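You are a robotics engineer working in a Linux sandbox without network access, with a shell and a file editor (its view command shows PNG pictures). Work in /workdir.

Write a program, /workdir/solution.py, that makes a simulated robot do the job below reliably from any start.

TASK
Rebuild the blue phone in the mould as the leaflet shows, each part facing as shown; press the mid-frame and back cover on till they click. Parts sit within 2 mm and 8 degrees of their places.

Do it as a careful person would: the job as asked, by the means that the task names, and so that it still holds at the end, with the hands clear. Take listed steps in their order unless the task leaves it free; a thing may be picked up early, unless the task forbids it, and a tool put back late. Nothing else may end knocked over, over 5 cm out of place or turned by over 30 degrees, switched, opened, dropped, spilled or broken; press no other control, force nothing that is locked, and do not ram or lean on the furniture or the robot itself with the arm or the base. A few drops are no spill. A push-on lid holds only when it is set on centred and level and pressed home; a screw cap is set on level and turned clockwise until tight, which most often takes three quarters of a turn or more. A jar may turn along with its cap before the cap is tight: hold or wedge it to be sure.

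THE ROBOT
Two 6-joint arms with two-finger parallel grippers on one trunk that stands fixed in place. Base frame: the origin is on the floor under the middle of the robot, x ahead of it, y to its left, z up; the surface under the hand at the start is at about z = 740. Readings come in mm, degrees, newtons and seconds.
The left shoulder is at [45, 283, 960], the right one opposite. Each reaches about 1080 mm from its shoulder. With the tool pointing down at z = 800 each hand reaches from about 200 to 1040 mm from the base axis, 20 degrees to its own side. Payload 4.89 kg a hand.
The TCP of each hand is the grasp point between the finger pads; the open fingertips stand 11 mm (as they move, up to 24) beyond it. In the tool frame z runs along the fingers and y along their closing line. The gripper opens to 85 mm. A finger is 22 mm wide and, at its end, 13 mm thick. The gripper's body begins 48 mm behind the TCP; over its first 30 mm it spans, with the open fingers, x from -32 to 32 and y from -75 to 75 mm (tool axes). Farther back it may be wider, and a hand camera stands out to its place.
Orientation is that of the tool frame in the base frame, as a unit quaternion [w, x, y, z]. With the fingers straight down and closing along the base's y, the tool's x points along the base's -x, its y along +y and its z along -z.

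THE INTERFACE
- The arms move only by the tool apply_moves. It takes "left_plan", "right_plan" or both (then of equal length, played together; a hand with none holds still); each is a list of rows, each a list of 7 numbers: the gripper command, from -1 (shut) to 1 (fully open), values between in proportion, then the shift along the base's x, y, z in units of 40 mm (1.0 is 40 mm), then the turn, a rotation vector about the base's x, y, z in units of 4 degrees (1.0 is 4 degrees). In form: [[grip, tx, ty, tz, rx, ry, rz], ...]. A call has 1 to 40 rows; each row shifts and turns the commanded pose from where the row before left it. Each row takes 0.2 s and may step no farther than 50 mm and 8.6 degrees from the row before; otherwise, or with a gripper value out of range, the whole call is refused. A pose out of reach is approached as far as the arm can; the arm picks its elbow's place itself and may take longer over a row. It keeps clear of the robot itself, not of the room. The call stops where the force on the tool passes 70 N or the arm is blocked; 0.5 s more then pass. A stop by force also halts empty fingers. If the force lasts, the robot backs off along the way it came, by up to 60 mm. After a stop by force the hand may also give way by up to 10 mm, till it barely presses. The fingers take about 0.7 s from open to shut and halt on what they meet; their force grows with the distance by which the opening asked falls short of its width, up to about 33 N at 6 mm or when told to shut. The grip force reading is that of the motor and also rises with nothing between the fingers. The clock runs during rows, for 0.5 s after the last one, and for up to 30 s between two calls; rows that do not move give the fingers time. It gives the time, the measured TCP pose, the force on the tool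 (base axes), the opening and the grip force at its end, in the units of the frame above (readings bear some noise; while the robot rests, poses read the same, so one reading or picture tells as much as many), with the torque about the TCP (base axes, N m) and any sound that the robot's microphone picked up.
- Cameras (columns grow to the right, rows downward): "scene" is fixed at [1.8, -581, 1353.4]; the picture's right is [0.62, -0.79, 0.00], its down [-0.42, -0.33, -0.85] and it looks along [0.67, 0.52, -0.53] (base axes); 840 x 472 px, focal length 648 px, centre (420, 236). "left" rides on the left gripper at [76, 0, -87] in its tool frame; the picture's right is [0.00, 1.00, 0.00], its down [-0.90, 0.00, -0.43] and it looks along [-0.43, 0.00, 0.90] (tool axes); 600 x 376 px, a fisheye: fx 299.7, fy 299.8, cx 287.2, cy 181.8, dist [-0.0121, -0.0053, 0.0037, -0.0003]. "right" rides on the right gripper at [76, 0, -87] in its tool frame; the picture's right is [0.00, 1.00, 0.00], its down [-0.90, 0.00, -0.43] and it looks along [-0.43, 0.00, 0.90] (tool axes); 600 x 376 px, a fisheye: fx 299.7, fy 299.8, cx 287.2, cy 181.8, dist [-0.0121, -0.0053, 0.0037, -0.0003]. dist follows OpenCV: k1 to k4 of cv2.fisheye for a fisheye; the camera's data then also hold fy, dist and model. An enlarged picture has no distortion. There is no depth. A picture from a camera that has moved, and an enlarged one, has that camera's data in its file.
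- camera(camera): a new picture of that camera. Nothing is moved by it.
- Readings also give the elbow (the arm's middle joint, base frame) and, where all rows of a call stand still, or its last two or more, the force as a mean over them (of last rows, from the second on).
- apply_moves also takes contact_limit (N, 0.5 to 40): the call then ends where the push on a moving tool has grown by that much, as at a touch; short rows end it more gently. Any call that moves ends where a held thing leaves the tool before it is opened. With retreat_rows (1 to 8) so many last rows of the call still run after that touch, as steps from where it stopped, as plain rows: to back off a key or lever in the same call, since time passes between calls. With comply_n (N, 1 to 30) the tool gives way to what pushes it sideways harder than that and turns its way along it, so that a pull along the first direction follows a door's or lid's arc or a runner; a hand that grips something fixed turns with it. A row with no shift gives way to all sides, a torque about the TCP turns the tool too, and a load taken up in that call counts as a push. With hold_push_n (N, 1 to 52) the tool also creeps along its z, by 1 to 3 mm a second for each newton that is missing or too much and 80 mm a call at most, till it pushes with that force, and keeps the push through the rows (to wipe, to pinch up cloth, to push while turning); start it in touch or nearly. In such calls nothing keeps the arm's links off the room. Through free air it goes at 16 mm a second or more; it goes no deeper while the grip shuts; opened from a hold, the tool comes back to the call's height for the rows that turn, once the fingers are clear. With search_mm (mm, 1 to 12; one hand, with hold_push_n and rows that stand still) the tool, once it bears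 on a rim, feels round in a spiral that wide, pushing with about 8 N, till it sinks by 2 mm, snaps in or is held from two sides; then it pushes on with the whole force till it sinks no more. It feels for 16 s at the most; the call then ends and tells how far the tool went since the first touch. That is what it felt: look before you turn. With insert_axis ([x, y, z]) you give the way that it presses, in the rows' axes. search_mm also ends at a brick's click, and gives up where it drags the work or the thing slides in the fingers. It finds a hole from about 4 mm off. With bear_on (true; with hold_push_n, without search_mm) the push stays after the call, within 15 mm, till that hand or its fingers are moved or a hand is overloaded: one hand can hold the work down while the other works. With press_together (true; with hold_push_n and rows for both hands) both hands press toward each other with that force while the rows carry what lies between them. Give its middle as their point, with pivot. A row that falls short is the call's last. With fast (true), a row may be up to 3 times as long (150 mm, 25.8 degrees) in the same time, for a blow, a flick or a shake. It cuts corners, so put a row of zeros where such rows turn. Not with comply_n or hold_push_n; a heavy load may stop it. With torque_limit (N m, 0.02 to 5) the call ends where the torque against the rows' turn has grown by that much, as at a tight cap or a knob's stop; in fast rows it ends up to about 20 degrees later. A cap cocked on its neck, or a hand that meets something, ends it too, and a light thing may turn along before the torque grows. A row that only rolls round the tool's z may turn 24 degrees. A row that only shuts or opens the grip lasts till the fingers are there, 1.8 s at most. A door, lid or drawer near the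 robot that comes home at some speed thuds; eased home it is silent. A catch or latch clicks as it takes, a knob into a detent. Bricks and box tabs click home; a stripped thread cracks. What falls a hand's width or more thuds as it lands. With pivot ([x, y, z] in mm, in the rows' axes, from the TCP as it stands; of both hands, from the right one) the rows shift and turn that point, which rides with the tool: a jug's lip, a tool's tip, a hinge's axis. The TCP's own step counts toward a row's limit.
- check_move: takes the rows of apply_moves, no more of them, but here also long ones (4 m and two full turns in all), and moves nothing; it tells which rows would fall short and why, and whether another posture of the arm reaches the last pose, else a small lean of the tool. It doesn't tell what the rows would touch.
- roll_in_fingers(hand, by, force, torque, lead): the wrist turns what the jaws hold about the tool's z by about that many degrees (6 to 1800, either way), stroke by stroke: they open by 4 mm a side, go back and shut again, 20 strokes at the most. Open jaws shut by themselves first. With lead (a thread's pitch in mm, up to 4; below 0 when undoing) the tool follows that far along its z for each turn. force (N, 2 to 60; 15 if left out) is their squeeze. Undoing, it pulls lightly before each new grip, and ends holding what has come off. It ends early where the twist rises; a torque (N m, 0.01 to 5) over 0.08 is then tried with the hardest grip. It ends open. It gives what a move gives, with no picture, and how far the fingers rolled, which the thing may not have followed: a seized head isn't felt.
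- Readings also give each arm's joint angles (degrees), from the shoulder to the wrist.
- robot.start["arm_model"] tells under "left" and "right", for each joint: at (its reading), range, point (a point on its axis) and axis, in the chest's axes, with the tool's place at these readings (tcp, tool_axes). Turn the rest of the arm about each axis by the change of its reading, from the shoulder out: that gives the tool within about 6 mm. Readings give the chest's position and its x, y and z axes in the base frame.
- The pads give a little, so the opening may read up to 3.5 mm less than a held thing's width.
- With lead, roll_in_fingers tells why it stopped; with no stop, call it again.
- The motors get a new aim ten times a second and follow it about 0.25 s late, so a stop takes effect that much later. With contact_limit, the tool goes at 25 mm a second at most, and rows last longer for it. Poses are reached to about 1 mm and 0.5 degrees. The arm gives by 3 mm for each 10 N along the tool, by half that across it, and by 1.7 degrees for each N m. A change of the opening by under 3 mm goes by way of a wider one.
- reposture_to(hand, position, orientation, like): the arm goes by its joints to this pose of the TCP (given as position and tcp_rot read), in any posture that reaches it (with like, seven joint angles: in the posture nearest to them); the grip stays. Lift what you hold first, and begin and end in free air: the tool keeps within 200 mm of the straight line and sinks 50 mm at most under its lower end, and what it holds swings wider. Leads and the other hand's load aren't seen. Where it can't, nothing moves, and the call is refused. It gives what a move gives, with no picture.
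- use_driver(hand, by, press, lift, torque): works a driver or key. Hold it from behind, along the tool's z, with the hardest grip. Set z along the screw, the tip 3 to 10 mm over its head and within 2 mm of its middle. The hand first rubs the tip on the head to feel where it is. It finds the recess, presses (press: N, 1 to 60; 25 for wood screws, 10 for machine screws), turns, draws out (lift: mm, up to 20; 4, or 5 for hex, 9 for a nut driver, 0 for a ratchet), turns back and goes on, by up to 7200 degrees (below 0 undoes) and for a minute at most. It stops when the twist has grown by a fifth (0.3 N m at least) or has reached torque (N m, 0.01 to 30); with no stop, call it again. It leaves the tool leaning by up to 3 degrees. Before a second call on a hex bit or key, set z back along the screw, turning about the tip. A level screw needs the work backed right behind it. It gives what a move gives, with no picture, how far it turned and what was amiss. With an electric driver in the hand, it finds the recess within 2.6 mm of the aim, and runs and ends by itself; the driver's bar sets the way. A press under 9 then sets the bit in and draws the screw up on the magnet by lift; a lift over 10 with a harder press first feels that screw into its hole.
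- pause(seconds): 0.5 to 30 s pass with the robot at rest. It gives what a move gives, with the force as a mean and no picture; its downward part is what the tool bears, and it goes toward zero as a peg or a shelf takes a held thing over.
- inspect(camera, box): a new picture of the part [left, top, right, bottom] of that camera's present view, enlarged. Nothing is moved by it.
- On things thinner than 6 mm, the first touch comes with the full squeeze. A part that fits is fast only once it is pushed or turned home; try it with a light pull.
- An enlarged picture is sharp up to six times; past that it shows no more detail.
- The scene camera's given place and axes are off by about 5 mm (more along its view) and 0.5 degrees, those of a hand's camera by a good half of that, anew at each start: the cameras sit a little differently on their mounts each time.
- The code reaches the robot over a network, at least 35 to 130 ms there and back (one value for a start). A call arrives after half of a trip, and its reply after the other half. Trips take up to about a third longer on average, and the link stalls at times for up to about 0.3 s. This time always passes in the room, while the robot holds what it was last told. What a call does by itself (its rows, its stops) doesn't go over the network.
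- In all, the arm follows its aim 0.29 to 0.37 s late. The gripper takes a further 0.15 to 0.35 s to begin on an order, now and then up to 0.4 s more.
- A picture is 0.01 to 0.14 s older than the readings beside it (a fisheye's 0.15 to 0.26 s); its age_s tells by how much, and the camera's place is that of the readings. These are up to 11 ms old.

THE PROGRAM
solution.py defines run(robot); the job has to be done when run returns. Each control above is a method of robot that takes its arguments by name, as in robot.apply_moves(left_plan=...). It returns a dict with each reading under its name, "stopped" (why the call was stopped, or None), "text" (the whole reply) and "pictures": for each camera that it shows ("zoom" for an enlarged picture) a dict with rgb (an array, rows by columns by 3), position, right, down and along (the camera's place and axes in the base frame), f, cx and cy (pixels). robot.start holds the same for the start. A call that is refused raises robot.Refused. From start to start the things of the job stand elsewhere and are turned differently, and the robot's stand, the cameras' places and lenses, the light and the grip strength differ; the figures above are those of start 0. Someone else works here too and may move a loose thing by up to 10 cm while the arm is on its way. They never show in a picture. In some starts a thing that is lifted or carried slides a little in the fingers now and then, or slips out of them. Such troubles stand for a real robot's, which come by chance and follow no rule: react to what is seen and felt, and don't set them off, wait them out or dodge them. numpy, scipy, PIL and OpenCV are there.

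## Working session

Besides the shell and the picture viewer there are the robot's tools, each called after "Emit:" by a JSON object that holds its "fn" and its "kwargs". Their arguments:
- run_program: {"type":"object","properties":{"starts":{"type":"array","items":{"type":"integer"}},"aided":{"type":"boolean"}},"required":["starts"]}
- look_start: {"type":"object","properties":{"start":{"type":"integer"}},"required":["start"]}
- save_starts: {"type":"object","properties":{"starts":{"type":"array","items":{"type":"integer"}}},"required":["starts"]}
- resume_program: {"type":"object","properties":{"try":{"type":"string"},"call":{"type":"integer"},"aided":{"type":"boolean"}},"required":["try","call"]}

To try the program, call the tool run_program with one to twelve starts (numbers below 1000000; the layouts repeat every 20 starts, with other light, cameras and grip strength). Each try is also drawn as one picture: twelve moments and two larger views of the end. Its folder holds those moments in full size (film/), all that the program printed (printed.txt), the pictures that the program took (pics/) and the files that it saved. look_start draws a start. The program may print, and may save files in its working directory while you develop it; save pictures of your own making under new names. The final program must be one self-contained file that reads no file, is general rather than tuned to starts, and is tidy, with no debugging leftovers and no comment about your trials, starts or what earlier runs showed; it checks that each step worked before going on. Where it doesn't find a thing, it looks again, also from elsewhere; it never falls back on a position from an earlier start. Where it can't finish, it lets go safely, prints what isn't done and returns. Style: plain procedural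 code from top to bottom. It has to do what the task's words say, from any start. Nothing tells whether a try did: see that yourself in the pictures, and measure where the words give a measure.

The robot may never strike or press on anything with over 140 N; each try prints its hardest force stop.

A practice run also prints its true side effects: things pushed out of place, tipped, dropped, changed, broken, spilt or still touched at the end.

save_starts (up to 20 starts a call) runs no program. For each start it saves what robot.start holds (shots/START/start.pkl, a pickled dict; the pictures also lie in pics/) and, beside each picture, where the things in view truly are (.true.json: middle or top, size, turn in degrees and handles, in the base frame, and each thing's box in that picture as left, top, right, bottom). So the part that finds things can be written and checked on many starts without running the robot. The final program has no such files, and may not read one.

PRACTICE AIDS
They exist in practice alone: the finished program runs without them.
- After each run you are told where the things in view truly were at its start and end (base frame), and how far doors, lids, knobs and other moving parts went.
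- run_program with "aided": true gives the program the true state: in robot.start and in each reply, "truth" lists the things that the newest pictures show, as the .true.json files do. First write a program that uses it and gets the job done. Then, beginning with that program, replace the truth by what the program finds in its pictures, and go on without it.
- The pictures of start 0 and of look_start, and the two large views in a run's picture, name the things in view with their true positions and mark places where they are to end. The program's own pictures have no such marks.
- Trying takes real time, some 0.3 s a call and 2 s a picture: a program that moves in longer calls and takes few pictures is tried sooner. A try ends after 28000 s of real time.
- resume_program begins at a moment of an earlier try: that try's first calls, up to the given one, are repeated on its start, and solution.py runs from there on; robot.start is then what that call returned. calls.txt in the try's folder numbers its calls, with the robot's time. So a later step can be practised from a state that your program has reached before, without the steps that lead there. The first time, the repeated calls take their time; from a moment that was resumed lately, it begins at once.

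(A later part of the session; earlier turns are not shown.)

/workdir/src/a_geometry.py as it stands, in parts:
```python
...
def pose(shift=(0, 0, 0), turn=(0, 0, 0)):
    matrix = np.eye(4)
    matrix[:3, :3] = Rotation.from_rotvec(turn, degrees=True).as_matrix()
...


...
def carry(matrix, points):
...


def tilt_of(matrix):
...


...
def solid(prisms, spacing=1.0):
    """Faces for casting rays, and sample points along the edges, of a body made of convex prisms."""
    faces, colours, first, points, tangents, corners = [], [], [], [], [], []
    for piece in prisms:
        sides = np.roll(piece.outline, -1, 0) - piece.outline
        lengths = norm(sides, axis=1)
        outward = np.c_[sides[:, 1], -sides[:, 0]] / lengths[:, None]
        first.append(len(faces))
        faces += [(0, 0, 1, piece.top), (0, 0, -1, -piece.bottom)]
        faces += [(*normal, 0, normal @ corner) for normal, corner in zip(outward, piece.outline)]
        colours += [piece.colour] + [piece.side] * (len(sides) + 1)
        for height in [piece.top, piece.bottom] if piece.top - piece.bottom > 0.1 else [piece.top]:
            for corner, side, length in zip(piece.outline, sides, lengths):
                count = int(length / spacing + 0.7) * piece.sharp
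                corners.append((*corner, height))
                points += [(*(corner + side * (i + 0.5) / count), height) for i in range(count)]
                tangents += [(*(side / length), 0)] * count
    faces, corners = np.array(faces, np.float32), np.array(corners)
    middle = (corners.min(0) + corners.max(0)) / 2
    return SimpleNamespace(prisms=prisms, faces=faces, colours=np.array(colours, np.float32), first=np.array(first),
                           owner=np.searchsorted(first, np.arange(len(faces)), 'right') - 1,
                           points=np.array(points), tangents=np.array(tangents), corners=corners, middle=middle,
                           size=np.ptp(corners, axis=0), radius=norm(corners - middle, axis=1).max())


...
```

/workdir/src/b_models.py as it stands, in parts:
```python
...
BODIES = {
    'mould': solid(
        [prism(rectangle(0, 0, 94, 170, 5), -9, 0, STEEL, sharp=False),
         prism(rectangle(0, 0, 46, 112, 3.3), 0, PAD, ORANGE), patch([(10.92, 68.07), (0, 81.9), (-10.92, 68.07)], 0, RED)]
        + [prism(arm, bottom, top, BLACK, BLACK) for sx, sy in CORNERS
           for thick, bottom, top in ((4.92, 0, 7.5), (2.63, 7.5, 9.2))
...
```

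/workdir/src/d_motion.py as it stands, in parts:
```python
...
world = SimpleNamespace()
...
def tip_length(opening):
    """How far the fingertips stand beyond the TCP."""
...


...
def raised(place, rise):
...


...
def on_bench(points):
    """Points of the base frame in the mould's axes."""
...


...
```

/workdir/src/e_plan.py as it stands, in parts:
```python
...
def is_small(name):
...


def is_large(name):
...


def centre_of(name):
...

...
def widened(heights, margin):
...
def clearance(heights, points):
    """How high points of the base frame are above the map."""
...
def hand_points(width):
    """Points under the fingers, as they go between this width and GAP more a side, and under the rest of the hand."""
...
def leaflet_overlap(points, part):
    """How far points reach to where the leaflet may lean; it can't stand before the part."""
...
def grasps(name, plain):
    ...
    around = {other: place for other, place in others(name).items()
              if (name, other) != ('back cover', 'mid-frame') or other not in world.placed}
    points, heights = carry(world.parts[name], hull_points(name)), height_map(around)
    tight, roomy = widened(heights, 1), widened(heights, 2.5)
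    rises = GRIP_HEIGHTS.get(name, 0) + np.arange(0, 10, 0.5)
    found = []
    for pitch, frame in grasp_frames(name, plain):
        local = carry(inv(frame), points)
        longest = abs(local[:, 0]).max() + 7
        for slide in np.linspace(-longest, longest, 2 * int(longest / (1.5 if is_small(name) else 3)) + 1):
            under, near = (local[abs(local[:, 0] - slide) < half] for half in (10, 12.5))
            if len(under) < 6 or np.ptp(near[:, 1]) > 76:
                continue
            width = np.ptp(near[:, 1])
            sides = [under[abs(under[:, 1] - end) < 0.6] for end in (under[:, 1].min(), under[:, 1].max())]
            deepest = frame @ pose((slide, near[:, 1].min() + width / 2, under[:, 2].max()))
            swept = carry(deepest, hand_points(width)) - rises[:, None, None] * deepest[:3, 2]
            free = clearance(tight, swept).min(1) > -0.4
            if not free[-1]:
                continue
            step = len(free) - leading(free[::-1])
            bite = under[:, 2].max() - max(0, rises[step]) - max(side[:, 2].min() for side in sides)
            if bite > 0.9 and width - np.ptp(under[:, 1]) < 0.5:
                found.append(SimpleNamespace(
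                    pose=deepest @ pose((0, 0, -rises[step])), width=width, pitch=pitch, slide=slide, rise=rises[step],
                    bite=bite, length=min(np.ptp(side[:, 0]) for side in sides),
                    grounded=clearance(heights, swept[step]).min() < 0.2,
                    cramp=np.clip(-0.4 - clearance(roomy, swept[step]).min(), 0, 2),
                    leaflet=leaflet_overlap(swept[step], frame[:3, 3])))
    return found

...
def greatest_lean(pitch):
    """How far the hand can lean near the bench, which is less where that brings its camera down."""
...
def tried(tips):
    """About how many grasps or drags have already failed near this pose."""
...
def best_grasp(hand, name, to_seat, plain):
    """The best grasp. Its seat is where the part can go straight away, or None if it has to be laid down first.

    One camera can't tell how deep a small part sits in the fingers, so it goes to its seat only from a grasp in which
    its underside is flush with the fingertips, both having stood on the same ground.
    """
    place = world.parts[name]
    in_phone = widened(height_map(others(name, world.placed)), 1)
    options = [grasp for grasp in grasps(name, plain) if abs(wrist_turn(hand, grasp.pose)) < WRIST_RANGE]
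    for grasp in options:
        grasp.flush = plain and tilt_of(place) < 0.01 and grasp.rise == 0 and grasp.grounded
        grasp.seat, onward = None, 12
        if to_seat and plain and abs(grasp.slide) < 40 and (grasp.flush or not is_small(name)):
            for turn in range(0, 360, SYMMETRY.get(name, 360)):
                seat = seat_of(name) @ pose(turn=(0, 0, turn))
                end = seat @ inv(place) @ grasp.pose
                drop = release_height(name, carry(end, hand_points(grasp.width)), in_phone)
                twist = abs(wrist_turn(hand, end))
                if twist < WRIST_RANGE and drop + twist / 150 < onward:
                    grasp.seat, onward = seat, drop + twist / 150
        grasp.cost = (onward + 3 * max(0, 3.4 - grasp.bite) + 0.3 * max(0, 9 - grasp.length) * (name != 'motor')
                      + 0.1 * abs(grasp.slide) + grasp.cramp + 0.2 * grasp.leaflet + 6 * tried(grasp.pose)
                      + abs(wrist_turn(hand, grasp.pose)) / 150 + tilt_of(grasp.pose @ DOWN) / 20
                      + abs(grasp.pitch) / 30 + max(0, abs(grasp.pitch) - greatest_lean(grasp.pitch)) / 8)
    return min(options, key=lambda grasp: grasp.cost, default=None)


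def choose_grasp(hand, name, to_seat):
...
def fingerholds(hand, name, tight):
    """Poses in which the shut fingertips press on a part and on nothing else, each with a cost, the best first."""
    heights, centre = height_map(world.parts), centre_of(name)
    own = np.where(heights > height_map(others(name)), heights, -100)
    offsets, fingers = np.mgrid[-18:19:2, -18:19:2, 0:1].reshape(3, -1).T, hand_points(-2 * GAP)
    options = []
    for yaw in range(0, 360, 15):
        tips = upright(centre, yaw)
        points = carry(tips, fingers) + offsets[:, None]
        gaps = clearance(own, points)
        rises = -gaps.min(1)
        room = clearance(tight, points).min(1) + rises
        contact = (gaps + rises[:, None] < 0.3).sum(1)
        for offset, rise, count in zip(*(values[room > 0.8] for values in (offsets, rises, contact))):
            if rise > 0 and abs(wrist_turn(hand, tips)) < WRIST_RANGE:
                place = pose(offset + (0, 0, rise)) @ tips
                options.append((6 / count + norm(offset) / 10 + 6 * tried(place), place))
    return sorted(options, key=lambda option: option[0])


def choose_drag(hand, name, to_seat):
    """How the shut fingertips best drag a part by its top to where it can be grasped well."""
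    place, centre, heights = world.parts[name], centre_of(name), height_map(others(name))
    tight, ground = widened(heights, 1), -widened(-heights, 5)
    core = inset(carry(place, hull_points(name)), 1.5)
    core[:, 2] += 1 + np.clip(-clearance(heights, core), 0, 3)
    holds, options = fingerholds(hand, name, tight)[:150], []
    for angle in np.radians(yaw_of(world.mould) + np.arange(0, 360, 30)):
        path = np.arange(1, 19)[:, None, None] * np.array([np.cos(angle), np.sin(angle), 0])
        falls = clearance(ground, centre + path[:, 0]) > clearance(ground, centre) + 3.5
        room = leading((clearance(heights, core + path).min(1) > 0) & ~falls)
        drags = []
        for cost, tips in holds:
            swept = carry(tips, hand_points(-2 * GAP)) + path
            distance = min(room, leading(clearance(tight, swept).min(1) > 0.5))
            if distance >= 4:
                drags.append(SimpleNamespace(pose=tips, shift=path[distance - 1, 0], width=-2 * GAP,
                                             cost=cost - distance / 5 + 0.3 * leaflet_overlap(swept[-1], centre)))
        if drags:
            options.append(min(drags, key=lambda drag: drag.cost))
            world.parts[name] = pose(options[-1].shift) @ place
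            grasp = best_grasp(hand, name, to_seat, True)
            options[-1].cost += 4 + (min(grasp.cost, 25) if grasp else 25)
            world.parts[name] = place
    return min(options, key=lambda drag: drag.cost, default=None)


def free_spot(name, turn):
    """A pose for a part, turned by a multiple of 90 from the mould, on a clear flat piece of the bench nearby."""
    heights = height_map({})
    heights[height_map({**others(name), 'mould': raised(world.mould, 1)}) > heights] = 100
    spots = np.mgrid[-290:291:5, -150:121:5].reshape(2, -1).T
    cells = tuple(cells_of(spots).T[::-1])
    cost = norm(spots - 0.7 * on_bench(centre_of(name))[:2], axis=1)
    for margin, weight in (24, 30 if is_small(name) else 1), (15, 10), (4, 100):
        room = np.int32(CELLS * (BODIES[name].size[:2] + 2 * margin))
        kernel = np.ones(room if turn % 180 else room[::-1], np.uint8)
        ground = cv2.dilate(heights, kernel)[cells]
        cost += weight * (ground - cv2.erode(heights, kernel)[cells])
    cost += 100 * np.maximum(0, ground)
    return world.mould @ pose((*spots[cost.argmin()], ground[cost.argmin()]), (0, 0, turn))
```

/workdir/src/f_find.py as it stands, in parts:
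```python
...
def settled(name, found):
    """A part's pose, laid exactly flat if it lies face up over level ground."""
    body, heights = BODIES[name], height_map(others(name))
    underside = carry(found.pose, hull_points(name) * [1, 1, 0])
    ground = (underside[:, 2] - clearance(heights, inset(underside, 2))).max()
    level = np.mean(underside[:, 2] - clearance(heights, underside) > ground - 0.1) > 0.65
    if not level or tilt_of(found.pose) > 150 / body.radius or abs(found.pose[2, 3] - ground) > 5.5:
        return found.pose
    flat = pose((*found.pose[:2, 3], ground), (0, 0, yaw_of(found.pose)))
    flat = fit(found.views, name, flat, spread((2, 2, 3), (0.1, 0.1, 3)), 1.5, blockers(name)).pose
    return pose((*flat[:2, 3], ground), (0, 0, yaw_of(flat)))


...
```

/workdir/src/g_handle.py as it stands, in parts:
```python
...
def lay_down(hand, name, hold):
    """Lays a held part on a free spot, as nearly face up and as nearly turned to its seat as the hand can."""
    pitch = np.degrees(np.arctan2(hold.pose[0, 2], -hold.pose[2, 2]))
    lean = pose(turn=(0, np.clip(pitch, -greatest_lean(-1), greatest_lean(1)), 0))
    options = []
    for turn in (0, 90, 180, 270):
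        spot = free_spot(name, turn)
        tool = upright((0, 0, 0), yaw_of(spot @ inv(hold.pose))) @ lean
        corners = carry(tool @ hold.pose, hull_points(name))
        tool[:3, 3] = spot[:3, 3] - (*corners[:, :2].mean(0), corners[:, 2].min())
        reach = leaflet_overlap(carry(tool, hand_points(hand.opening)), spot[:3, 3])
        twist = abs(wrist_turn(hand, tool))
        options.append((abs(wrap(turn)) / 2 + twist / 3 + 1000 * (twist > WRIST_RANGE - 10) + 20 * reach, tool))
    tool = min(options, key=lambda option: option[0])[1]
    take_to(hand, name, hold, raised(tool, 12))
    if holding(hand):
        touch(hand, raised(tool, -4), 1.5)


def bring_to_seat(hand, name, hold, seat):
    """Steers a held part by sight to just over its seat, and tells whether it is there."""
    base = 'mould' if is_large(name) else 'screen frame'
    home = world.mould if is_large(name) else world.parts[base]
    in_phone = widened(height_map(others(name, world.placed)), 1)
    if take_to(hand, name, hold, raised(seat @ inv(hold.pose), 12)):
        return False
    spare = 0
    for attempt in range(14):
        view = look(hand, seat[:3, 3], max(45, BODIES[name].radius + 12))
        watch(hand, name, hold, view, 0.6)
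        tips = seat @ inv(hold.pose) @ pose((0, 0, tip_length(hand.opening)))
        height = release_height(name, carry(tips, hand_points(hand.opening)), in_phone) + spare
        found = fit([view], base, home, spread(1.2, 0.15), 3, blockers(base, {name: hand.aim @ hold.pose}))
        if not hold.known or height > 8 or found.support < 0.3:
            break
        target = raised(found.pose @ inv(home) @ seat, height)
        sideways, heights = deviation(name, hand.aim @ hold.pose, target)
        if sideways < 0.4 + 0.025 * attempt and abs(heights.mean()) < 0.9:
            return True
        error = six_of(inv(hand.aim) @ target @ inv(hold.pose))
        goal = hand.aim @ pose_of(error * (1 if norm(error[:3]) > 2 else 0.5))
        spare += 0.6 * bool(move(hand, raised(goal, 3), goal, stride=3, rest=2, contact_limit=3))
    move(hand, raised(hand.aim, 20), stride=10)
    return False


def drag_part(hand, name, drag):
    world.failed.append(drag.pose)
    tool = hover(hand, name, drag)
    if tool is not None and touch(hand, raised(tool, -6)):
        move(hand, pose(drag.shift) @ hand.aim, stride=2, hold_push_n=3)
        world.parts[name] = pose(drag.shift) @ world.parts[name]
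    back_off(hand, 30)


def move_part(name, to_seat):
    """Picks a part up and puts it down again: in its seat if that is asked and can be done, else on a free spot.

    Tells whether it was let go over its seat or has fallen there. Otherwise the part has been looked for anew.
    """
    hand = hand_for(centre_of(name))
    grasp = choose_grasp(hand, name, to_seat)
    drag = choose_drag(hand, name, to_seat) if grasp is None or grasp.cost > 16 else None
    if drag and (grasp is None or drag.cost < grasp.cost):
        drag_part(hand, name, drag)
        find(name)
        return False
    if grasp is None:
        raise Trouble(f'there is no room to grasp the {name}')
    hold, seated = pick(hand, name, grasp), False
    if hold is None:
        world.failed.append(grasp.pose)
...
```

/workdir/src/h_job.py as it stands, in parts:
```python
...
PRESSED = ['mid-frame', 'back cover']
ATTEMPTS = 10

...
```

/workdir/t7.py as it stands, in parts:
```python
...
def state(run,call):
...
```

Emit:
{"fn": "resume_program", "kwargs": {"try": "018_start19", "call": 378}}

```text
start 19: the program ran to its end; ended at 1539 s after 434 calls; force stops 0; side effects: none; picture: runs/021_start19/film.png
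truly, at the start (base frame, mm): pocketed screen frame middle [608.0, -1.0, 743.0], turned 176.0 degrees; blue logic board middle [338.0, 30.0, 742.0], turned 95.0 degrees; headphone jack module middle [454.0, 103.0, 749.0], turned -90.0 degrees; silver earpiece module middle [421.0, -1.0, 751.0], turned 99.0 degrees; square rear camera middle [514.0, -176.0, 746.0], turned 78.0 degrees; black and white loudspeaker middle [591.0, -138.0, 745.0], turned 161.0 degrees; green port board middle [365.0, 7.0, 742.0], turned 176.0 degrees; round vibration motor middle [686.0, -250.0, 742.0], turned -125.0 degrees; yellow-banded battery middle [631.0, 171.0, 749.0], turned -179.0 degrees; small mid-frame middle [484.0, 236.0, 748.0], turned -8.0 degrees; blue back cover middle [399.0, -159.0, 747.0], turned -132.0 degrees; label feeder middle [411.0, -440.0, 777.0], turned -90.0 degrees; label middle [371.0, -440.0, 815.0], turned -90.0 degrees; leaflet middle [786.0, 8.0, 873.0], turned -91.0 degrees; orange narrow plug middle [427.0, 418.0, 743.0], turned -90.0 degrees; orange wide plug middle [427.0, 482.0, 744.0], turned -90.0 degrees
truly, at the end (base frame, mm): pocketed screen frame middle [490.0, 0.0, 759.0], turned -90.0 degrees; blue logic board middle [517.0, 0.0, 761.0], turned -90.0 degrees; headphone jack module middle [539.0, 21.0, 761.0], turned -90.0 degrees; silver earpiece module middle [541.0, 0.0, 761.0], turned -89.0 degrees; square rear camera middle [539.0, -18.0, 762.0], turned -90.0 degrees; black and white loudspeaker middle [442.0, 17.0, 761.0], turned -90.0 degrees; green port board middle [442.0, -3.0, 761.0], turned -90.0 degrees; round vibration motor middle [439.0, -20.0, 761.0], turned -103.0 degrees; yellow-banded battery middle [566.0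, 121.0, 745.0], turned -90.0 degrees; small mid-frame middle [484.0, 236.0, 748.0], turned -8.0 degrees; blue back cover middle [606.0, 289.0, 744.0], turned -90.0 degrees; orange narrow plug middle [427.0, 418.0, 743.0], turned -90.0 degrees; orange wide plug middle [427.0, 482.0, 744.0], turned -90.0 degrees; label middle [371.0, -440.0, 815.0], turned -90.0 degrees; mailer left back ear middle [429.0, -640.0, 741.0], turned to 0.0 degrees (shut 90.0, open 0.0); white narrow plug middle [427.0, 548.0, 743.0], turned -90.0 degrees
truly, parts that move: mailer left back ear turns from 90 (shut) to 0 (open) degrees: 0 at the start, 0 to 0 on the way, 0 at the end; mailer left lid wing turns from 90 (shut) to 0 (open) degrees: 0 at the start, 0 to 0 on the way, 0 at the end; mailer left wall top turns from 90 (shut) to 0 (open) degrees: 0 at the start, 0 to 0 on the way, 0 at the end
```

```bash
cd /workdir && cat runs/021_start19/exp.txt; grep "left the tool" runs/021_start19/log.txt | cut -c1-100
```

```text
0 battery 3 bite 3.7 slide 0 F 9.9 w 44.0 0.0/0.0? LOST
1 battery 8 bite 3.7 slide 0 F 0.0 w 35.8 LOST
2 back cover 3 bite 6.2 slide 24 F 0.1 w 55.6 LOST
3 back cover 8 bite 3.7 slide 15 F 26.1 w 60.0 0.1/0.2 0.1/0.3 0.1/0.1
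4 battery 3 bite 3.7 slide 0 F 9.4 w 44.2 0.0/0.1 0.0/0.1 0.0/0.1
5 battery 8 bite 3.7 slide 0 F 31.5 w 44.0 0.0/0.1 0.1/0.1 0.0/0.1
6 back cover 3 bite 5.7 slide 0
7 back cover 8 bite 5.7 slide 0 F 31.3 w 59.5 0.1/0.1 0.1/0.1 0.1/0.1
8 battery 3 bite 3.7 slide 0 F 10.4 w 43.7 0.0/0.1 0.1/0.2 0.0/0.1
9 battery 8 bite 3.7 slide 0 F 31.5 w 43.9 0.0/0.1 0.0/0.2 0.0/0.1
10 back cover 3 bite 5.7 slide 0 F 15.7 w 59.8 0.1/0.1 0.1/0.1 0.1/0.2
11 back cover 8 bite 5.7 slide 0 F 27.9 w 59.7 0.1/0.2 0.1/0.1 0.1/0.2
12 battery 3 bite 3.7 slide 0 F 9.4 w 43.7 0.0/0.1 0.0/0.2 0.0/0.1
13 battery 8 bite 3.7 slide 0 F 31.9 w 43.8 0.0/0.1 0.0/0.1 0.0/0.1
14 back cover 3 bite 5.7 slide 0 F 12.5 w 59.6 0.1/0.1 0.1/0.1 0.1/0.2
15 back cover 8 bite 5.7 slide 0 F 27.7 w 59.5 0.1/0.1 0.1/0.1 0.1/0.2
16 battery 3 bite 3.7 slide 0 F 9.4 w 43.9 0.0/0.1 0.0/0.2 0.0/0.1
17 battery 8 bite 3.7 slide 0 F 31.6 w 44.0 0.0/0.1 0.0/0.1 0.0/0.1
18 back cover 3 bite 5.7 slide 0 F 15.4 w 59.5 0.1/0.1 0.1/0.2 0.1/0.2
19 back cover 8 bite 5.7 slide 0 F 27.6 w 59.6 0.1/0.1 0.1/0.2 0.1/0.2
[393]    stop travel take_to stopped in row 5 (left hand): the held thing left the tool; the command
[408]    stop pick g stopped in row 4 (left hand): the held thing left the tool; the commanded pose 
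[428]    stop pick g stopped in row 4 (right hand): the held thing left the tool; the commanded pose
```

```bash
cd /workdir && python - <<'E'
def sub(p,*pairs):
    s=open(p).read()
    for a,b in pairs:
        assert s.count(a)==1,(p,a,s.count(a))
        s=s.replace(a,b)
    open(p,'w').write(s)
sub('src/a_geometry.py',("colours += [piece.colour] + [piece.side] * (len(sides) + 1)","colours += [piece.colour] * 2 + [piece.side] * len(sides)"))
sub('src/e_plan.py',
("""            bite = under[:, 2].max() - max(0, rises[step]) - max(side[:, 2].min() for side in sides)
""","""            bite = under[:, 2].max() - max(0, rises[step]) - max(side[:, 2].min() for side in sides) - rounding
"""),
("""        longest = abs(local[:, 0]).max() + 7
""","""        longest, rounding = abs(local[:, 0]).max() + 7, 3 * abs(np.sin(np.radians(pitch))) * (name == 'motor')
"""),
("""                      + abs(grasp.pitch) / 30 + max(0, abs(grasp.pitch) - greatest_lean(grasp.pitch)) / 8)
""","""                      + abs(grasp.pitch) / 30 + max(0, abs(grasp.pitch) - greatest_lean(grasp.pitch)) / 12
                      + 0.15 * (9 - grasp.slide * np.sign(grasp.pitch)) * (abs(grasp.pitch) > 30) * is_small(name))
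"""),
("-widened(-heights, 5)","-widened(-heights, 2 + BODIES[name].radius / 2.5)"),
("cost=cost - distance / 5 + 0.3","cost=cost - distance / 6 + 0.3"),
("options[-1].cost += 4 + (min(grasp.cost, 25) if grasp else 25)","options[-1].cost += 7 + (grasp.cost if grasp else 40)"),
("(24, 30 if is_small(name) else 1), (15, 10), (4, 100)","(25, 30 if is_small(name) else 1), (19, 20), (4, 100)"),
)
sub('src/f_find.py',
('''    """A part's pose, laid exactly flat if it lies face up over level ground."""''','''    """A part's pose, made to rest on what is under it, and exactly flat if it lies face up over level ground."""'''),
("""        return found.pose
    flat""","""        gap = clearance(-widened(-heights, 1.5), carry(found.pose, body.points)).min()
        return raised(found.pose, -gap * (abs(gap) < 4.5))
    flat"""))
sub('src/g_handle.py',
("""        tool[:3, 3] = spot[:3, 3] - (*corners[:, :2].mean(0), corners[:, 2].min())
        reach = leaflet_overlap(carry(tool, hand_points(hand.opening)), spot[:3, 3])
""","""        tool[:3, 3] = spot[:3, 3] - (*corners[:, :2].mean(0), min(corners[:, 2].min(), carry(tool, fingers)[:, 2].min()))
        reach = leaflet_overlap(carry(tool, fingers), spot[:3, 3])
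"""),
("""    options = []
    for turn in (0, 90, 180, 270):""","""    fingers, options = hand_points(hand.opening) + (0, 0, tip_length(hand.opening)), []
    for turn in (0, 90, 180, 270):"""),
("for attempt in range(14):","for attempt in range(18):"),
("error * (1 if norm(error[:3]) > 2 else 0.5))","error * (1 if norm(error[:3]) > 2.5 else max(0.3, 1 / (attempt + 1))))"),
("if sideways < 0.4 + 0.025 * attempt and abs(heights.mean()) < 0.9:","if sideways < 0.45 + 0.25 * is_large(name) + 0.035 * attempt and abs(heights.mean()) < 1:"),
("    world.failed.append(drag.pose)\n","    world.failed += [drag.pose, pose(centre_of(name))]\n"),
("""    drag = choose_drag(hand, name, to_seat) if grasp is None or grasp.cost > 16 else None
""","""    awkward = grasp is None or (grasp.cost > 7 and tried(pose(centre_of(name))) < 0.2)
    drag = choose_drag(hand, name, to_seat) if awkward else None
"""))
sub('src/h_job.py',("ATTEMPTS = 10","ATTEMPTS = 16"))
E
cat > q.py <<'E'
from t7 import *
from t8 import *
for run,call in [('018_start13',307),('018_start13',364),('018_start6',172),('018_start6',82),('018_start6',114),('018_start19',88+11-0),('018_start4',480)]:
    try: n=state(run,call)
    except Exception as e: print(run,call,e); continue
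    world.failed=[]; h=world.hand
    f=SimpleNamespace(pose=world.parts[n],views=None)
    if tilt_of(f.pose)>20: world.parts[n]=settled(n,f)
    g=choose_grasp(h,n,True); d=choose_drag(h,n,True)
    print(run,n,f'dz {world.parts[n][2,3]-f.pose[2,3]:.1f}',g and ' '.join(f'{k} {float(v):.1f}' for k,v in vars(g).items() if k not in('pose','seat')),'| drag',d and round(d.cost,1), [on_bench(free_spot(n,t)[:3,3]).round().tolist() for t in (0,90)])
E
python q.py; python t8.py motor | tail -32 | grep "start13"
```

```text
018_start13 motor dz -1.4 width 9.5 pitch 60.0 slide -9.3 rise 1.0 bite 3.8 length 3.1 grounded 1.0 cramp 0.0 leaflet 0.0 flush 0.0 cost 20.3 | drag 44.3 [[290.0, 55.0, -9.0], [290.0, 55.0, -9.0]]
018_start13 motor dz -1.3 width 9.5 pitch 180.0 slide 10.1 rise 0.0 bite 3.5 length 1.8 grounded 1.0 cramp 0.0 leaflet 0.0 flush 0.0 cost 29.6 | drag 44.2 [[290.0, 50.0, -9.0], [290.0, 50.0, -9.0]]
018_start6 screen frame dz 0.0 width 56.0 pitch 0.0 slide 0.0 rise 3.0 bite 1.0 length 18.9 grounded 1.0 cramp 0.0 leaflet 0.0 flush 0.0 cost 8.7 | drag 5.5 [[-290.0, 65.0, -9.0], [155.0, -135.0, -9.0]]
018_start6 screen frame dz 0.0 width 56.0 pitch 0.0 slide 21.0 rise 2.5 bite 1.5 length 18.9 grounded 1.0 cramp 2.0 leaflet 0.0 flush 0.0 cost 12.5 | drag 14.1 [[-290.0, 75.0, -9.0], [155.0, -135.0, -9.0]]
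018_start6 screen frame dz 0.0 width 56.0 pitch 0.0 slide -45.0 rise 0.0 bite 4.0 length 18.9 grounded 0.0 cramp 0.0 leaflet 0.0 flush 0.0 cost 17.0 | drag 6.1 [[-290.0, 85.0, -9.0], [155.0, -135.0, -9.0]]
018_start19 99 list index out of range
018_start4 speaker dz 3.1 width 14.6 pitch -30.0 slide 0.0 rise 5.5 bite 5.8 length 14.5 grounded 0.0 cramp 0.0 leaflet 0.0 flush 0.0 cost 14.4 | drag 33.1 [[45.0, 120.0, -9.0], [45.0, 120.0, -9.0]]
016_start13 39 s0.51 c0.18 m0.68 [-0.6  0.1  2.4] dyaw -90 tilt 91/90
018_start13 43 s0.52 c0.18 m0.71 [0.1 0.  1.2] dyaw -109 tilt 91/90
018_start13 121 s0.76 c0.33 m1.09 [ 0.   0.3 -0.8] dyaw 103 tilt 178/180
018_start13 133 s0.78 c0.29 m1.07 [-1.1 -0.9 -0.4] dyaw -91 tilt 179/180
018_start13 136 s0.79 c0.27 m1.06 [-0.   0.8  0.9] dyaw -75 tilt 178/180
018_start13 139 s0.83 c0.32 m1.15 [-1.1 -0.1  0.2] dyaw -50 tilt 179/180
018_start13 142 s0.79 c0.29 m1.08 [-0.  -1.1  0.4] dyaw -151 tilt 179/180
018_start13 145 s0.76 c0.29 m1.05 [-0.4 -0.7  1.6] dyaw 26 tilt 178/180
018_start13 148 s0.79 c0.28 m1.07 [ 0.2  0.1 -1. ] dyaw 58 tilt 179/180
018_start13 151 s0.86 c0.30 m1.16 [-0.2 -0.4  0.4] dyaw -4 tilt 179/180
018_start13 154 s0.82 c0.32 m1.15 [-1.3 -1.   1.9] dyaw -137 tilt 179/180
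018_start13 157 s0.79 c0.29 m1.08 [-1.6 -1.6  1.8] dyaw 26 tilt 179/180
018_start13 160 s0.78 c0.27 m1.05 [-1.4 -0.4  2.4] dyaw -149 tilt 178/180
018_start13 163 s0.75 c0.26 m1.01 [-0.6 -0.3  2.4] dyaw -48 tilt 178/180
018_start13 166 s0.84 c0.32 m1.16 [-0.8 -0.9  1.2] dyaw -120 tilt 179/180
018_start13 169 s0.79 c0.31 m1.10 [-0.3 -0.9 -0.3] dyaw -107 tilt 179/180
018_start13 172 s0.77 c0.27 m1.04 [ 0.5 -1.1  0.4] dyaw 28 tilt 179/180
```

```bash
cd /workdir && ls && cat build.sh && wc -l src/* && cat src/a_geometry* src/b_models*
```

```text
build.sh
cal.py
collect.py
data.py
dev.py
eng.py
exp1.py
exp2.py
exp3.py
exp_lib.py
fit_batt.pkl
fit_board.pkl
fit_cam.pkl
fit_cover.pkl
fit_ear.pkl
fit_frame.pkl
fit_jack.pkl
fit_mid.pkl
fit_motor.pkl
fit_port.pkl
fit_spk.pkl
init.pkl
lib0.py
m2.py
m3.py
m4.py
m5.py
m6.py
m7.py
m8.py
m9.py
m_mould.py
mont.py
mos.py
mould_fit.pkl
mould_fit2.pkl
mould_fit3.pkl
o1.txt
o2.txt
pics
q.py
runs
shots
solution.py
src
src_old
start0
summ.py
t1.py
t2.py
t3.py
t4.py
t5.py
t6.py
t7.py
t8.py
tail_dev.py
tail_log.py
tail_res.py
v
x1.py
#!/bin/sh
cat src/[a-z]_*.py "$@" > solution.py && python -m pyflakes solution.py 2>/dev/null | grep -v redefinition; python -c "import ast;ast.parse(open('solution.py').read())"; wc -l solution.py
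  119 src/a_geometry.py
   91 src/b_models.py
  277 src/c_vision.py
  178 src/d_motion.py
  273 src/e_plan.py
  136 src/f_find.py
  192 src/g_handle.py
  127 src/h_job.py
 1393 total
"""Rebuilds the blue phone in its mould.

Every thing is modelled as a few coloured prisms. The hand cameras find it by matching drawings of that model and
measure it by fitting the model's edges. Lengths are in mm, angles in degrees, poses are 4 x 4 matrices.
"""
from functools import lru_cache
from types import SimpleNamespace

import cv2
import numpy as np
from numpy.linalg import inv, norm
from scipy.ndimage import gaussian_filter1d
from scipy.optimize import least_squares
from scipy.spatial.transform import Rotation


# ---------------------------------------------------------------- geometry

def pose(shift=(0, 0, 0), turn=(0, 0, 0)):
    matrix = np.eye(4)
    matrix[:3, :3] = Rotation.from_rotvec(turn, degrees=True).as_matrix()
    matrix[:3, 3] = shift
    return matrix


def pose_of(six):
    return pose(six[:3], six[3:])


def six_of(matrix):
    return np.r_[matrix[:3, 3], Rotation.from_matrix(matrix[:3, :3]).as_rotvec(degrees=True)]


def carry(matrix, points):
    return np.asarray(points, float) @ matrix[:3, :3].T + matrix[:3, 3]


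def tilt_of(matrix):
    return np.degrees(np.arccos(np.clip(matrix[2, 2], -1, 1)))


def yaw_of(matrix):
    """Turn about z, read from the y axis so that it serves for parts and for a hand that points down."""
    return np.degrees(np.arctan2(-matrix[0, 1], matrix[1, 1]))


def wrap(angle, period=360):
    return (angle + period / 2) % period - period / 2


def swing(start, end):
    """The shortest turn that takes one direction to another."""
    axis = np.cross(start, end)
    angle = np.degrees(np.arctan2(norm(axis), np.dot(start, end)))
    return pose(turn=angle * (axis / norm(axis) if norm(axis) > 1e-9 else np.array([1., 0, 0])))


def rectangle(x, y, width, length, radius=0):
    angles = np.radians([0, 45, 90] if radius else [45])
    corners = []
    for k, (sx, sy) in enumerate([(1, 1), (-1, 1), (-1, -1), (1, -1)]):
        centre = np.array([x + sx * (width / 2 - radius), y + sy * (length / 2 - radius)])
        corners.append(centre + radius * np.c_[np.cos(angles + k * np.pi / 2), np.sin(angles + k * np.pi / 2)])
    return np.vstack(corners)


def circle(x, y, diameter):
    angles = np.arange(16) * np.pi / 8
    return np.c_[x + diameter / 2 * np.cos(angles), y + diameter / 2 * np.sin(angles)]


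def prism(outline, bottom, top, colour=(0, 0, 0), side=None, sharp=True):
    side = 0.6 * np.array(colour) if side is None else side
    return SimpleNamespace(outline=np.array(outline, float), bottom=bottom, top=top, colour=colour, side=side,
                           sharp=sharp)


def patch(outline, height, colour):
    return prism(outline, height, height + 0.03, colour, colour)


def solid(prisms, spacing=1.0):
    """Faces for casting rays, and sample points along the edges, of a body made of convex prisms."""
    faces, colours, first, points, tangents, corners = [], [], [], [], [], []
    for piece in prisms:
        sides = np.roll(piece.outline, -1, 0) - piece.outline
        lengths = norm(sides, axis=1)
        outward = np.c_[sides[:, 1], -sides[:, 0]] / lengths[:, None]
        first.append(len(faces))
        faces += [(0, 0, 1, piece.top), (0, 0, -1, -piece.bottom)]
        faces += [(*normal, 0, normal @ corner) for normal, corner in zip(outward, piece.outline)]
        colours += [piece.colour] * 2 + [piece.side] * len(sides)
        for height in [piece.top, piece.bottom] if piece.top - piece.bottom > 0.1 else [piece.top]:
            for corner, side, length in zip(piece.outline, sides, lengths):
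                count = int(length / spacing + 0.7) * piece.sharp
                corners.append((*corner, height))
                points += [(*(corner + side * (i + 0.5) / count), height) for i in range(count)]
                tangents += [(*(side / length), 0)] * count
    faces, corners = np.array(faces, np.float32), np.array(corners)
    middle = (corners.min(0) + corners.max(0)) / 2
    return SimpleNamespace(prisms=prisms, faces=faces, colours=np.array(colours, np.float32), first=np.array(first),
                           owner=np.searchsorted(first, np.arange(len(faces)), 'right') - 1,
                           points=np.array(points), tangents=np.array(tangents), corners=corners, middle=middle,
                           size=np.ptp(corners, axis=0), radius=norm(corners - middle, axis=1).max())


def cast(body, eye, rays):
    """How far each ray goes until it meets the body (inf for a miss), and the colour that it meets."""
    slope = rays.astype(np.float32) @ body.faces[:, :3].T
    slope[slope == 0] = 1e-9
    reach = (body.faces[:, 3] - body.faces[:, :3] @ eye.astype(np.float32)) / slope
    entry = np.where(slope < 0, reach, -np.inf)
    enters = np.maximum.reduceat(entry, body.first, axis=1)
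    leaves = np.minimum.reduceat(np.where(slope > 0, reach, np.inf), body.first, axis=1)
    enters[(enters > leaves) | (enters < 0)] = np.inf
    face = np.where(body.owner == enters.argmin(1)[:, None], entry, -np.inf).argmax(1)
    return enters.min(1), body.colours[face]


# ---------------------------------------------------------------- the things
# Each part has its origin in the middle of its underside, x to the right and y toward the mould's arrow.

BLACK, GREY, STEEL, WHITE = (52, 52, 54), (85, 86, 90), (190, 191, 194), (215, 215, 215)
GOLD, COPPER, ORANGE, RED = (215, 185, 105), (195, 140, 100), (215, 100, 45), (195, 55, 50)
PAD, FLOOR, RIM = 6.9, 2.5, 4.07
WALLS = [(-25.8, -25.8, -56.8, 56.8), (25.8, 25.8, -56.8, 56.8), (-25.8, 25.8, -56.8, -56.8), (-25.8, 25.8, 56.8, 56.8),
         (-25.8, 25.8, 41.8, 41.8), (-25.8, 25.8, 13.4, 13.4), (-25.8, 23, -38.6, -38.6), (-23, -23, -38.6, 13.4),
         (23, 23, -38.6, 13.4), (-14.8, -14.8, 41.8, 56.8), (-8.5, -8.5, 45.8, 56.8), (8.5, 8.5, 45.8, 56.8),
         (-8.5, 8.5, 45.8, 45.8), (11.8, 11.8, 42.8, 56.8), (11.8, 25.8, 42.8, 42.8), (-8.8, -8.8, -56.8, -38.6),
         (13.8, 13.8, -56.8, -38.6), (13.8, 25.8, -44.8, -44.8)]
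CORNERS = [(1, 1), (-1, 1), (-1, -1), (1, -1)]

BODIES = {
    'mould': solid(
        [prism(rectangle(0, 0, 94, 170, 5), -9, 0, STEEL, sharp=False),
         prism(rectangle(0, 0, 46, 112, 3.3), 0, PAD, ORANGE), patch([(10.92, 68.07), (0, 81.9), (-10.92, 68.07)], 0, RED)]
        + [prism(arm, bottom, top, BLACK, BLACK) for sx, sy in CORNERS
           for thick, bottom, top in ((4.92, 0, 7.5), (2.63, 7.5, 9.2))
           for arm in (rectangle(30.9 * sx, (53.7 + thick / 4) * sy, thick, 16.4 + thick / 2),
                       rectangle((22.7 + thick / 4) * sx, 61.9 * sy, 16.4 + thick / 2, thick))], 3),
    'screen frame': solid(
        [prism(rectangle(0, 0, 56, 118, 4.7), 0, FLOOR, STEEL, BLACK), patch(rectangle(0, -12, 30, 34), FLOOR, GREY),
         patch(rectangle(8, 24, 12, 16), FLOOR, (230, 150, 75))]
        + [prism(rectangle((x0 + x1) / 2, (y0 + y1) / 2, x1 - x0 + 1.1, y1 - y0 + 1.1), FLOOR, RIM, BLACK, BLACK)
           for x0, x1, y0, y1 in WALLS], 3),
    'logic board': solid(
        [prism(rectangle(0, 0, 49.6, 26.4, 1), 0, 0.9, (30, 70, 135)),
         prism(rectangle(-11.57, 0.14, 21.5, 20.6), 0.9, 3.9, STEEL),
         prism(rectangle(14.48, 5.17, 14.9, 11.9), 0.9, 3.5, COPPER),
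         prism(rectangle(14.49, -8.39, 12.1, 5.1), 0.9, 3.3, GOLD, BLACK)], 1.5),
    'camera': solid(
        [prism(rectangle(0, 0, 11.8, 11.8, 0.8), 0, 3.6, (68, 68, 70), (125, 125, 120)),
         prism(rectangle(0, 0, 11.9, 11.9, 0.8), 0, 0.9, (85, 58, 38), (85, 58, 38)),
         patch(rectangle(-5.35, 0, 1.1, 10.8), 3.6, (155, 153, 148)),
         patch(rectangle(0, -5.35, 10.8, 1.1), 3.6, (155, 153, 148)),
         prism(circle(0, 0, 7.9), 3.6, 4.8, (45, 45, 46), (45, 45, 46), sharp=False),
         prism(circle(0, 0, 7.2), 4.8, 5.2, (110, 113, 116), (45, 45, 46)),
         patch(circle(0, 0, 5.6), 5.2, (64, 64, 66)), patch(circle(0, 0, 2.2), 5.23, (66, 72, 112))], 0.6),
    'earpiece': solid(
        [prism(rectangle(0, 0, 14.67, 8.63, 1.3), 0, 4, STEEL), patch(rectangle(0, 0, 10, 4, 1.8), 4, BLACK)], 0.6),
    'jack': solid(
        [prism(rectangle(0, -1.55, 8.9, 9.85, 0.5), 0, 4.2, BLACK), prism(rectangle(0, 4.9, 9, 3.1), 0, 1, BLACK),
         prism(rectangle(0, 4.9, 3.4, 3.1), 1, 3.8, (140, 140, 140))]
        + [patch(rectangle(x, -4.08, 1.84, 4.02), 4.2, GOLD) for x in (-2.8, 0, 2.8)], 0.6),
    'motor': solid(
        [prism(circle(0, 0, 9.67), 0, 3.5, (200, 160, 75), (155, 120, 50)), patch(circle(0, 0, 7.25), 3.5, RED)], 0.6),
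    'port board': solid(
        [prism(rectangle(0, 0, 20.6, 16.2, 0.8), 0, 0.9, (45, 135, 60)),
         prism(rectangle(0, -4.42, 8.57, 7.02), 0.9, 3.73, STEEL),
         prism(rectangle(0, 5.39, 11.03, 3.03), 0.9, 2.54, GOLD, BLACK)], 0.7),
    'speaker': solid(
        [prism(rectangle(0, 0, 14.64, 15.86, 1.3), 0, 4.4, BLACK), patch(circle(0, 0, 11.2), 4.4, WHITE),
         patch(circle(0, 0, 6.4), 4.43, (88, 92, 102))], 0.7),
    'battery': solid(
        [prism(rectangle(0, 0, 43.65, 49.45, 1), 0, 4.2, (62, 62, 64)),
         patch(rectangle(0, 21.2, 43.1, 7.04), 4.2, (215, 175, 35)),
         patch(rectangle(13.08, 22.18, 9, 3.47), 4.23, COPPER),
         patch(rectangle(-6.29, -16.57, 21.84, 8.41), 4.2, (170, 170, 170))], 1.5),
    'mid-frame': solid(
        [prism(rectangle(0, 0, 56, 118, 4.1), 0, 5.85, (62, 62, 62)),
         patch(rectangle(-0.19, -4.49, 44.2, 85.3, 1.5), 5.85, STEEL),
         patch(rectangle(-4.69, 41.58, 25.2, 9.1, 1.5), 5.85, STEEL),
         patch(rectangle(11.81, 27.03, 11.85, 13.87, 1), 5.88, GREY),
         patch(rectangle(-4.17, 14, 10.78, 8.79), 5.88, BLACK)], 3),
    'back cover': solid(
        [prism(rectangle(0, 0, 58.4, 119.6, 5), 0, 8.4, (55, 68, 160)),
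         patch(rectangle(18.13, 49.03, 15, 15, 3), 8.4, BLACK), patch(circle(5.44, 51.73, 4.1), 8.4, (225, 222, 195)),
         patch(circle(18.3, 49.2, 9.2), 8.43, GREY), patch(circle(18.3, 49.2, 7), 8.46, (35, 35, 38))], 2),
}

# What is fixed to the bench, in the mould's axes: x, y, width, length and top. The mould's plate is at height 0.
BENCH_HEIGHT, TABLE, BENCH_EDGE, LEAFLET_FOOT = 740, -9, -182, 178
FIXTURES = [(0, 0, 98, 170, 0), (-168, 5.5, 178, 296, -6), (169, 5.5, 178, 217, -6),
            (-122.5, 123.5, 63, 7, 2), (-122.5, 39.3, 64.5, 7, 2), (-213.4, -26.1, 60, 7, 2), (-122.5, -28.4, 45, 7, 2),
            (-213.4, -110.2, 60, 7, 2), (-122.5, -107.8, 45, 7, 2), (-213.5, 77.2, 32, 38, 2), (135.5, 70.6, 38, 20, 2),
            (215.2, 70.6, 9, 9, 2), (112.2, 5.2, 7, 10, 2), (168, 5.2, 11, 7, 2), (224.2, 5.2, 7, 7, 2),
            (130.2, -60, 15, 12, 2), (200, -60, 12, 13, 2), (440, -79, 120, 122, 67), (-450, 80, 124, 150, 25)]

# The leaflet: where each part goes on the screen frame, in order.
SEATS = {'logic board': (0, 27.6, FLOOR), 'camera': (18.8, 49.8, FLOOR), 'earpiece': (0, 51.3, FLOOR),
         'jack': (-20.3, 49.3, FLOOR), 'motor': (19.8, -50.8, FLOOR), 'port board': (2.5, -47.7, FLOOR),
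         'speaker': (-17.3, -47.7, FLOOR), 'battery': (0, -12.6, FLOOR), 'mid-frame': (0, 0, 3.1),
         'back cover': (0, 0, 2.5)}
SYMMETRY = {'earpiece': 180, 'speaker': 180, 'motor': 15}

# How far over its underside the fingertips best hold a part, and how far over its seat it may first come to rest.
GRIP_HEIGHTS = {'logic board': -1, 'port board': -1, 'battery': 0.5, 'mid-frame': 1.2, 'back cover': 2.2}
REST_HEIGHTS = {'screen frame': 0.6, 'mid-frame': 2.4, 'back cover': 3}
```

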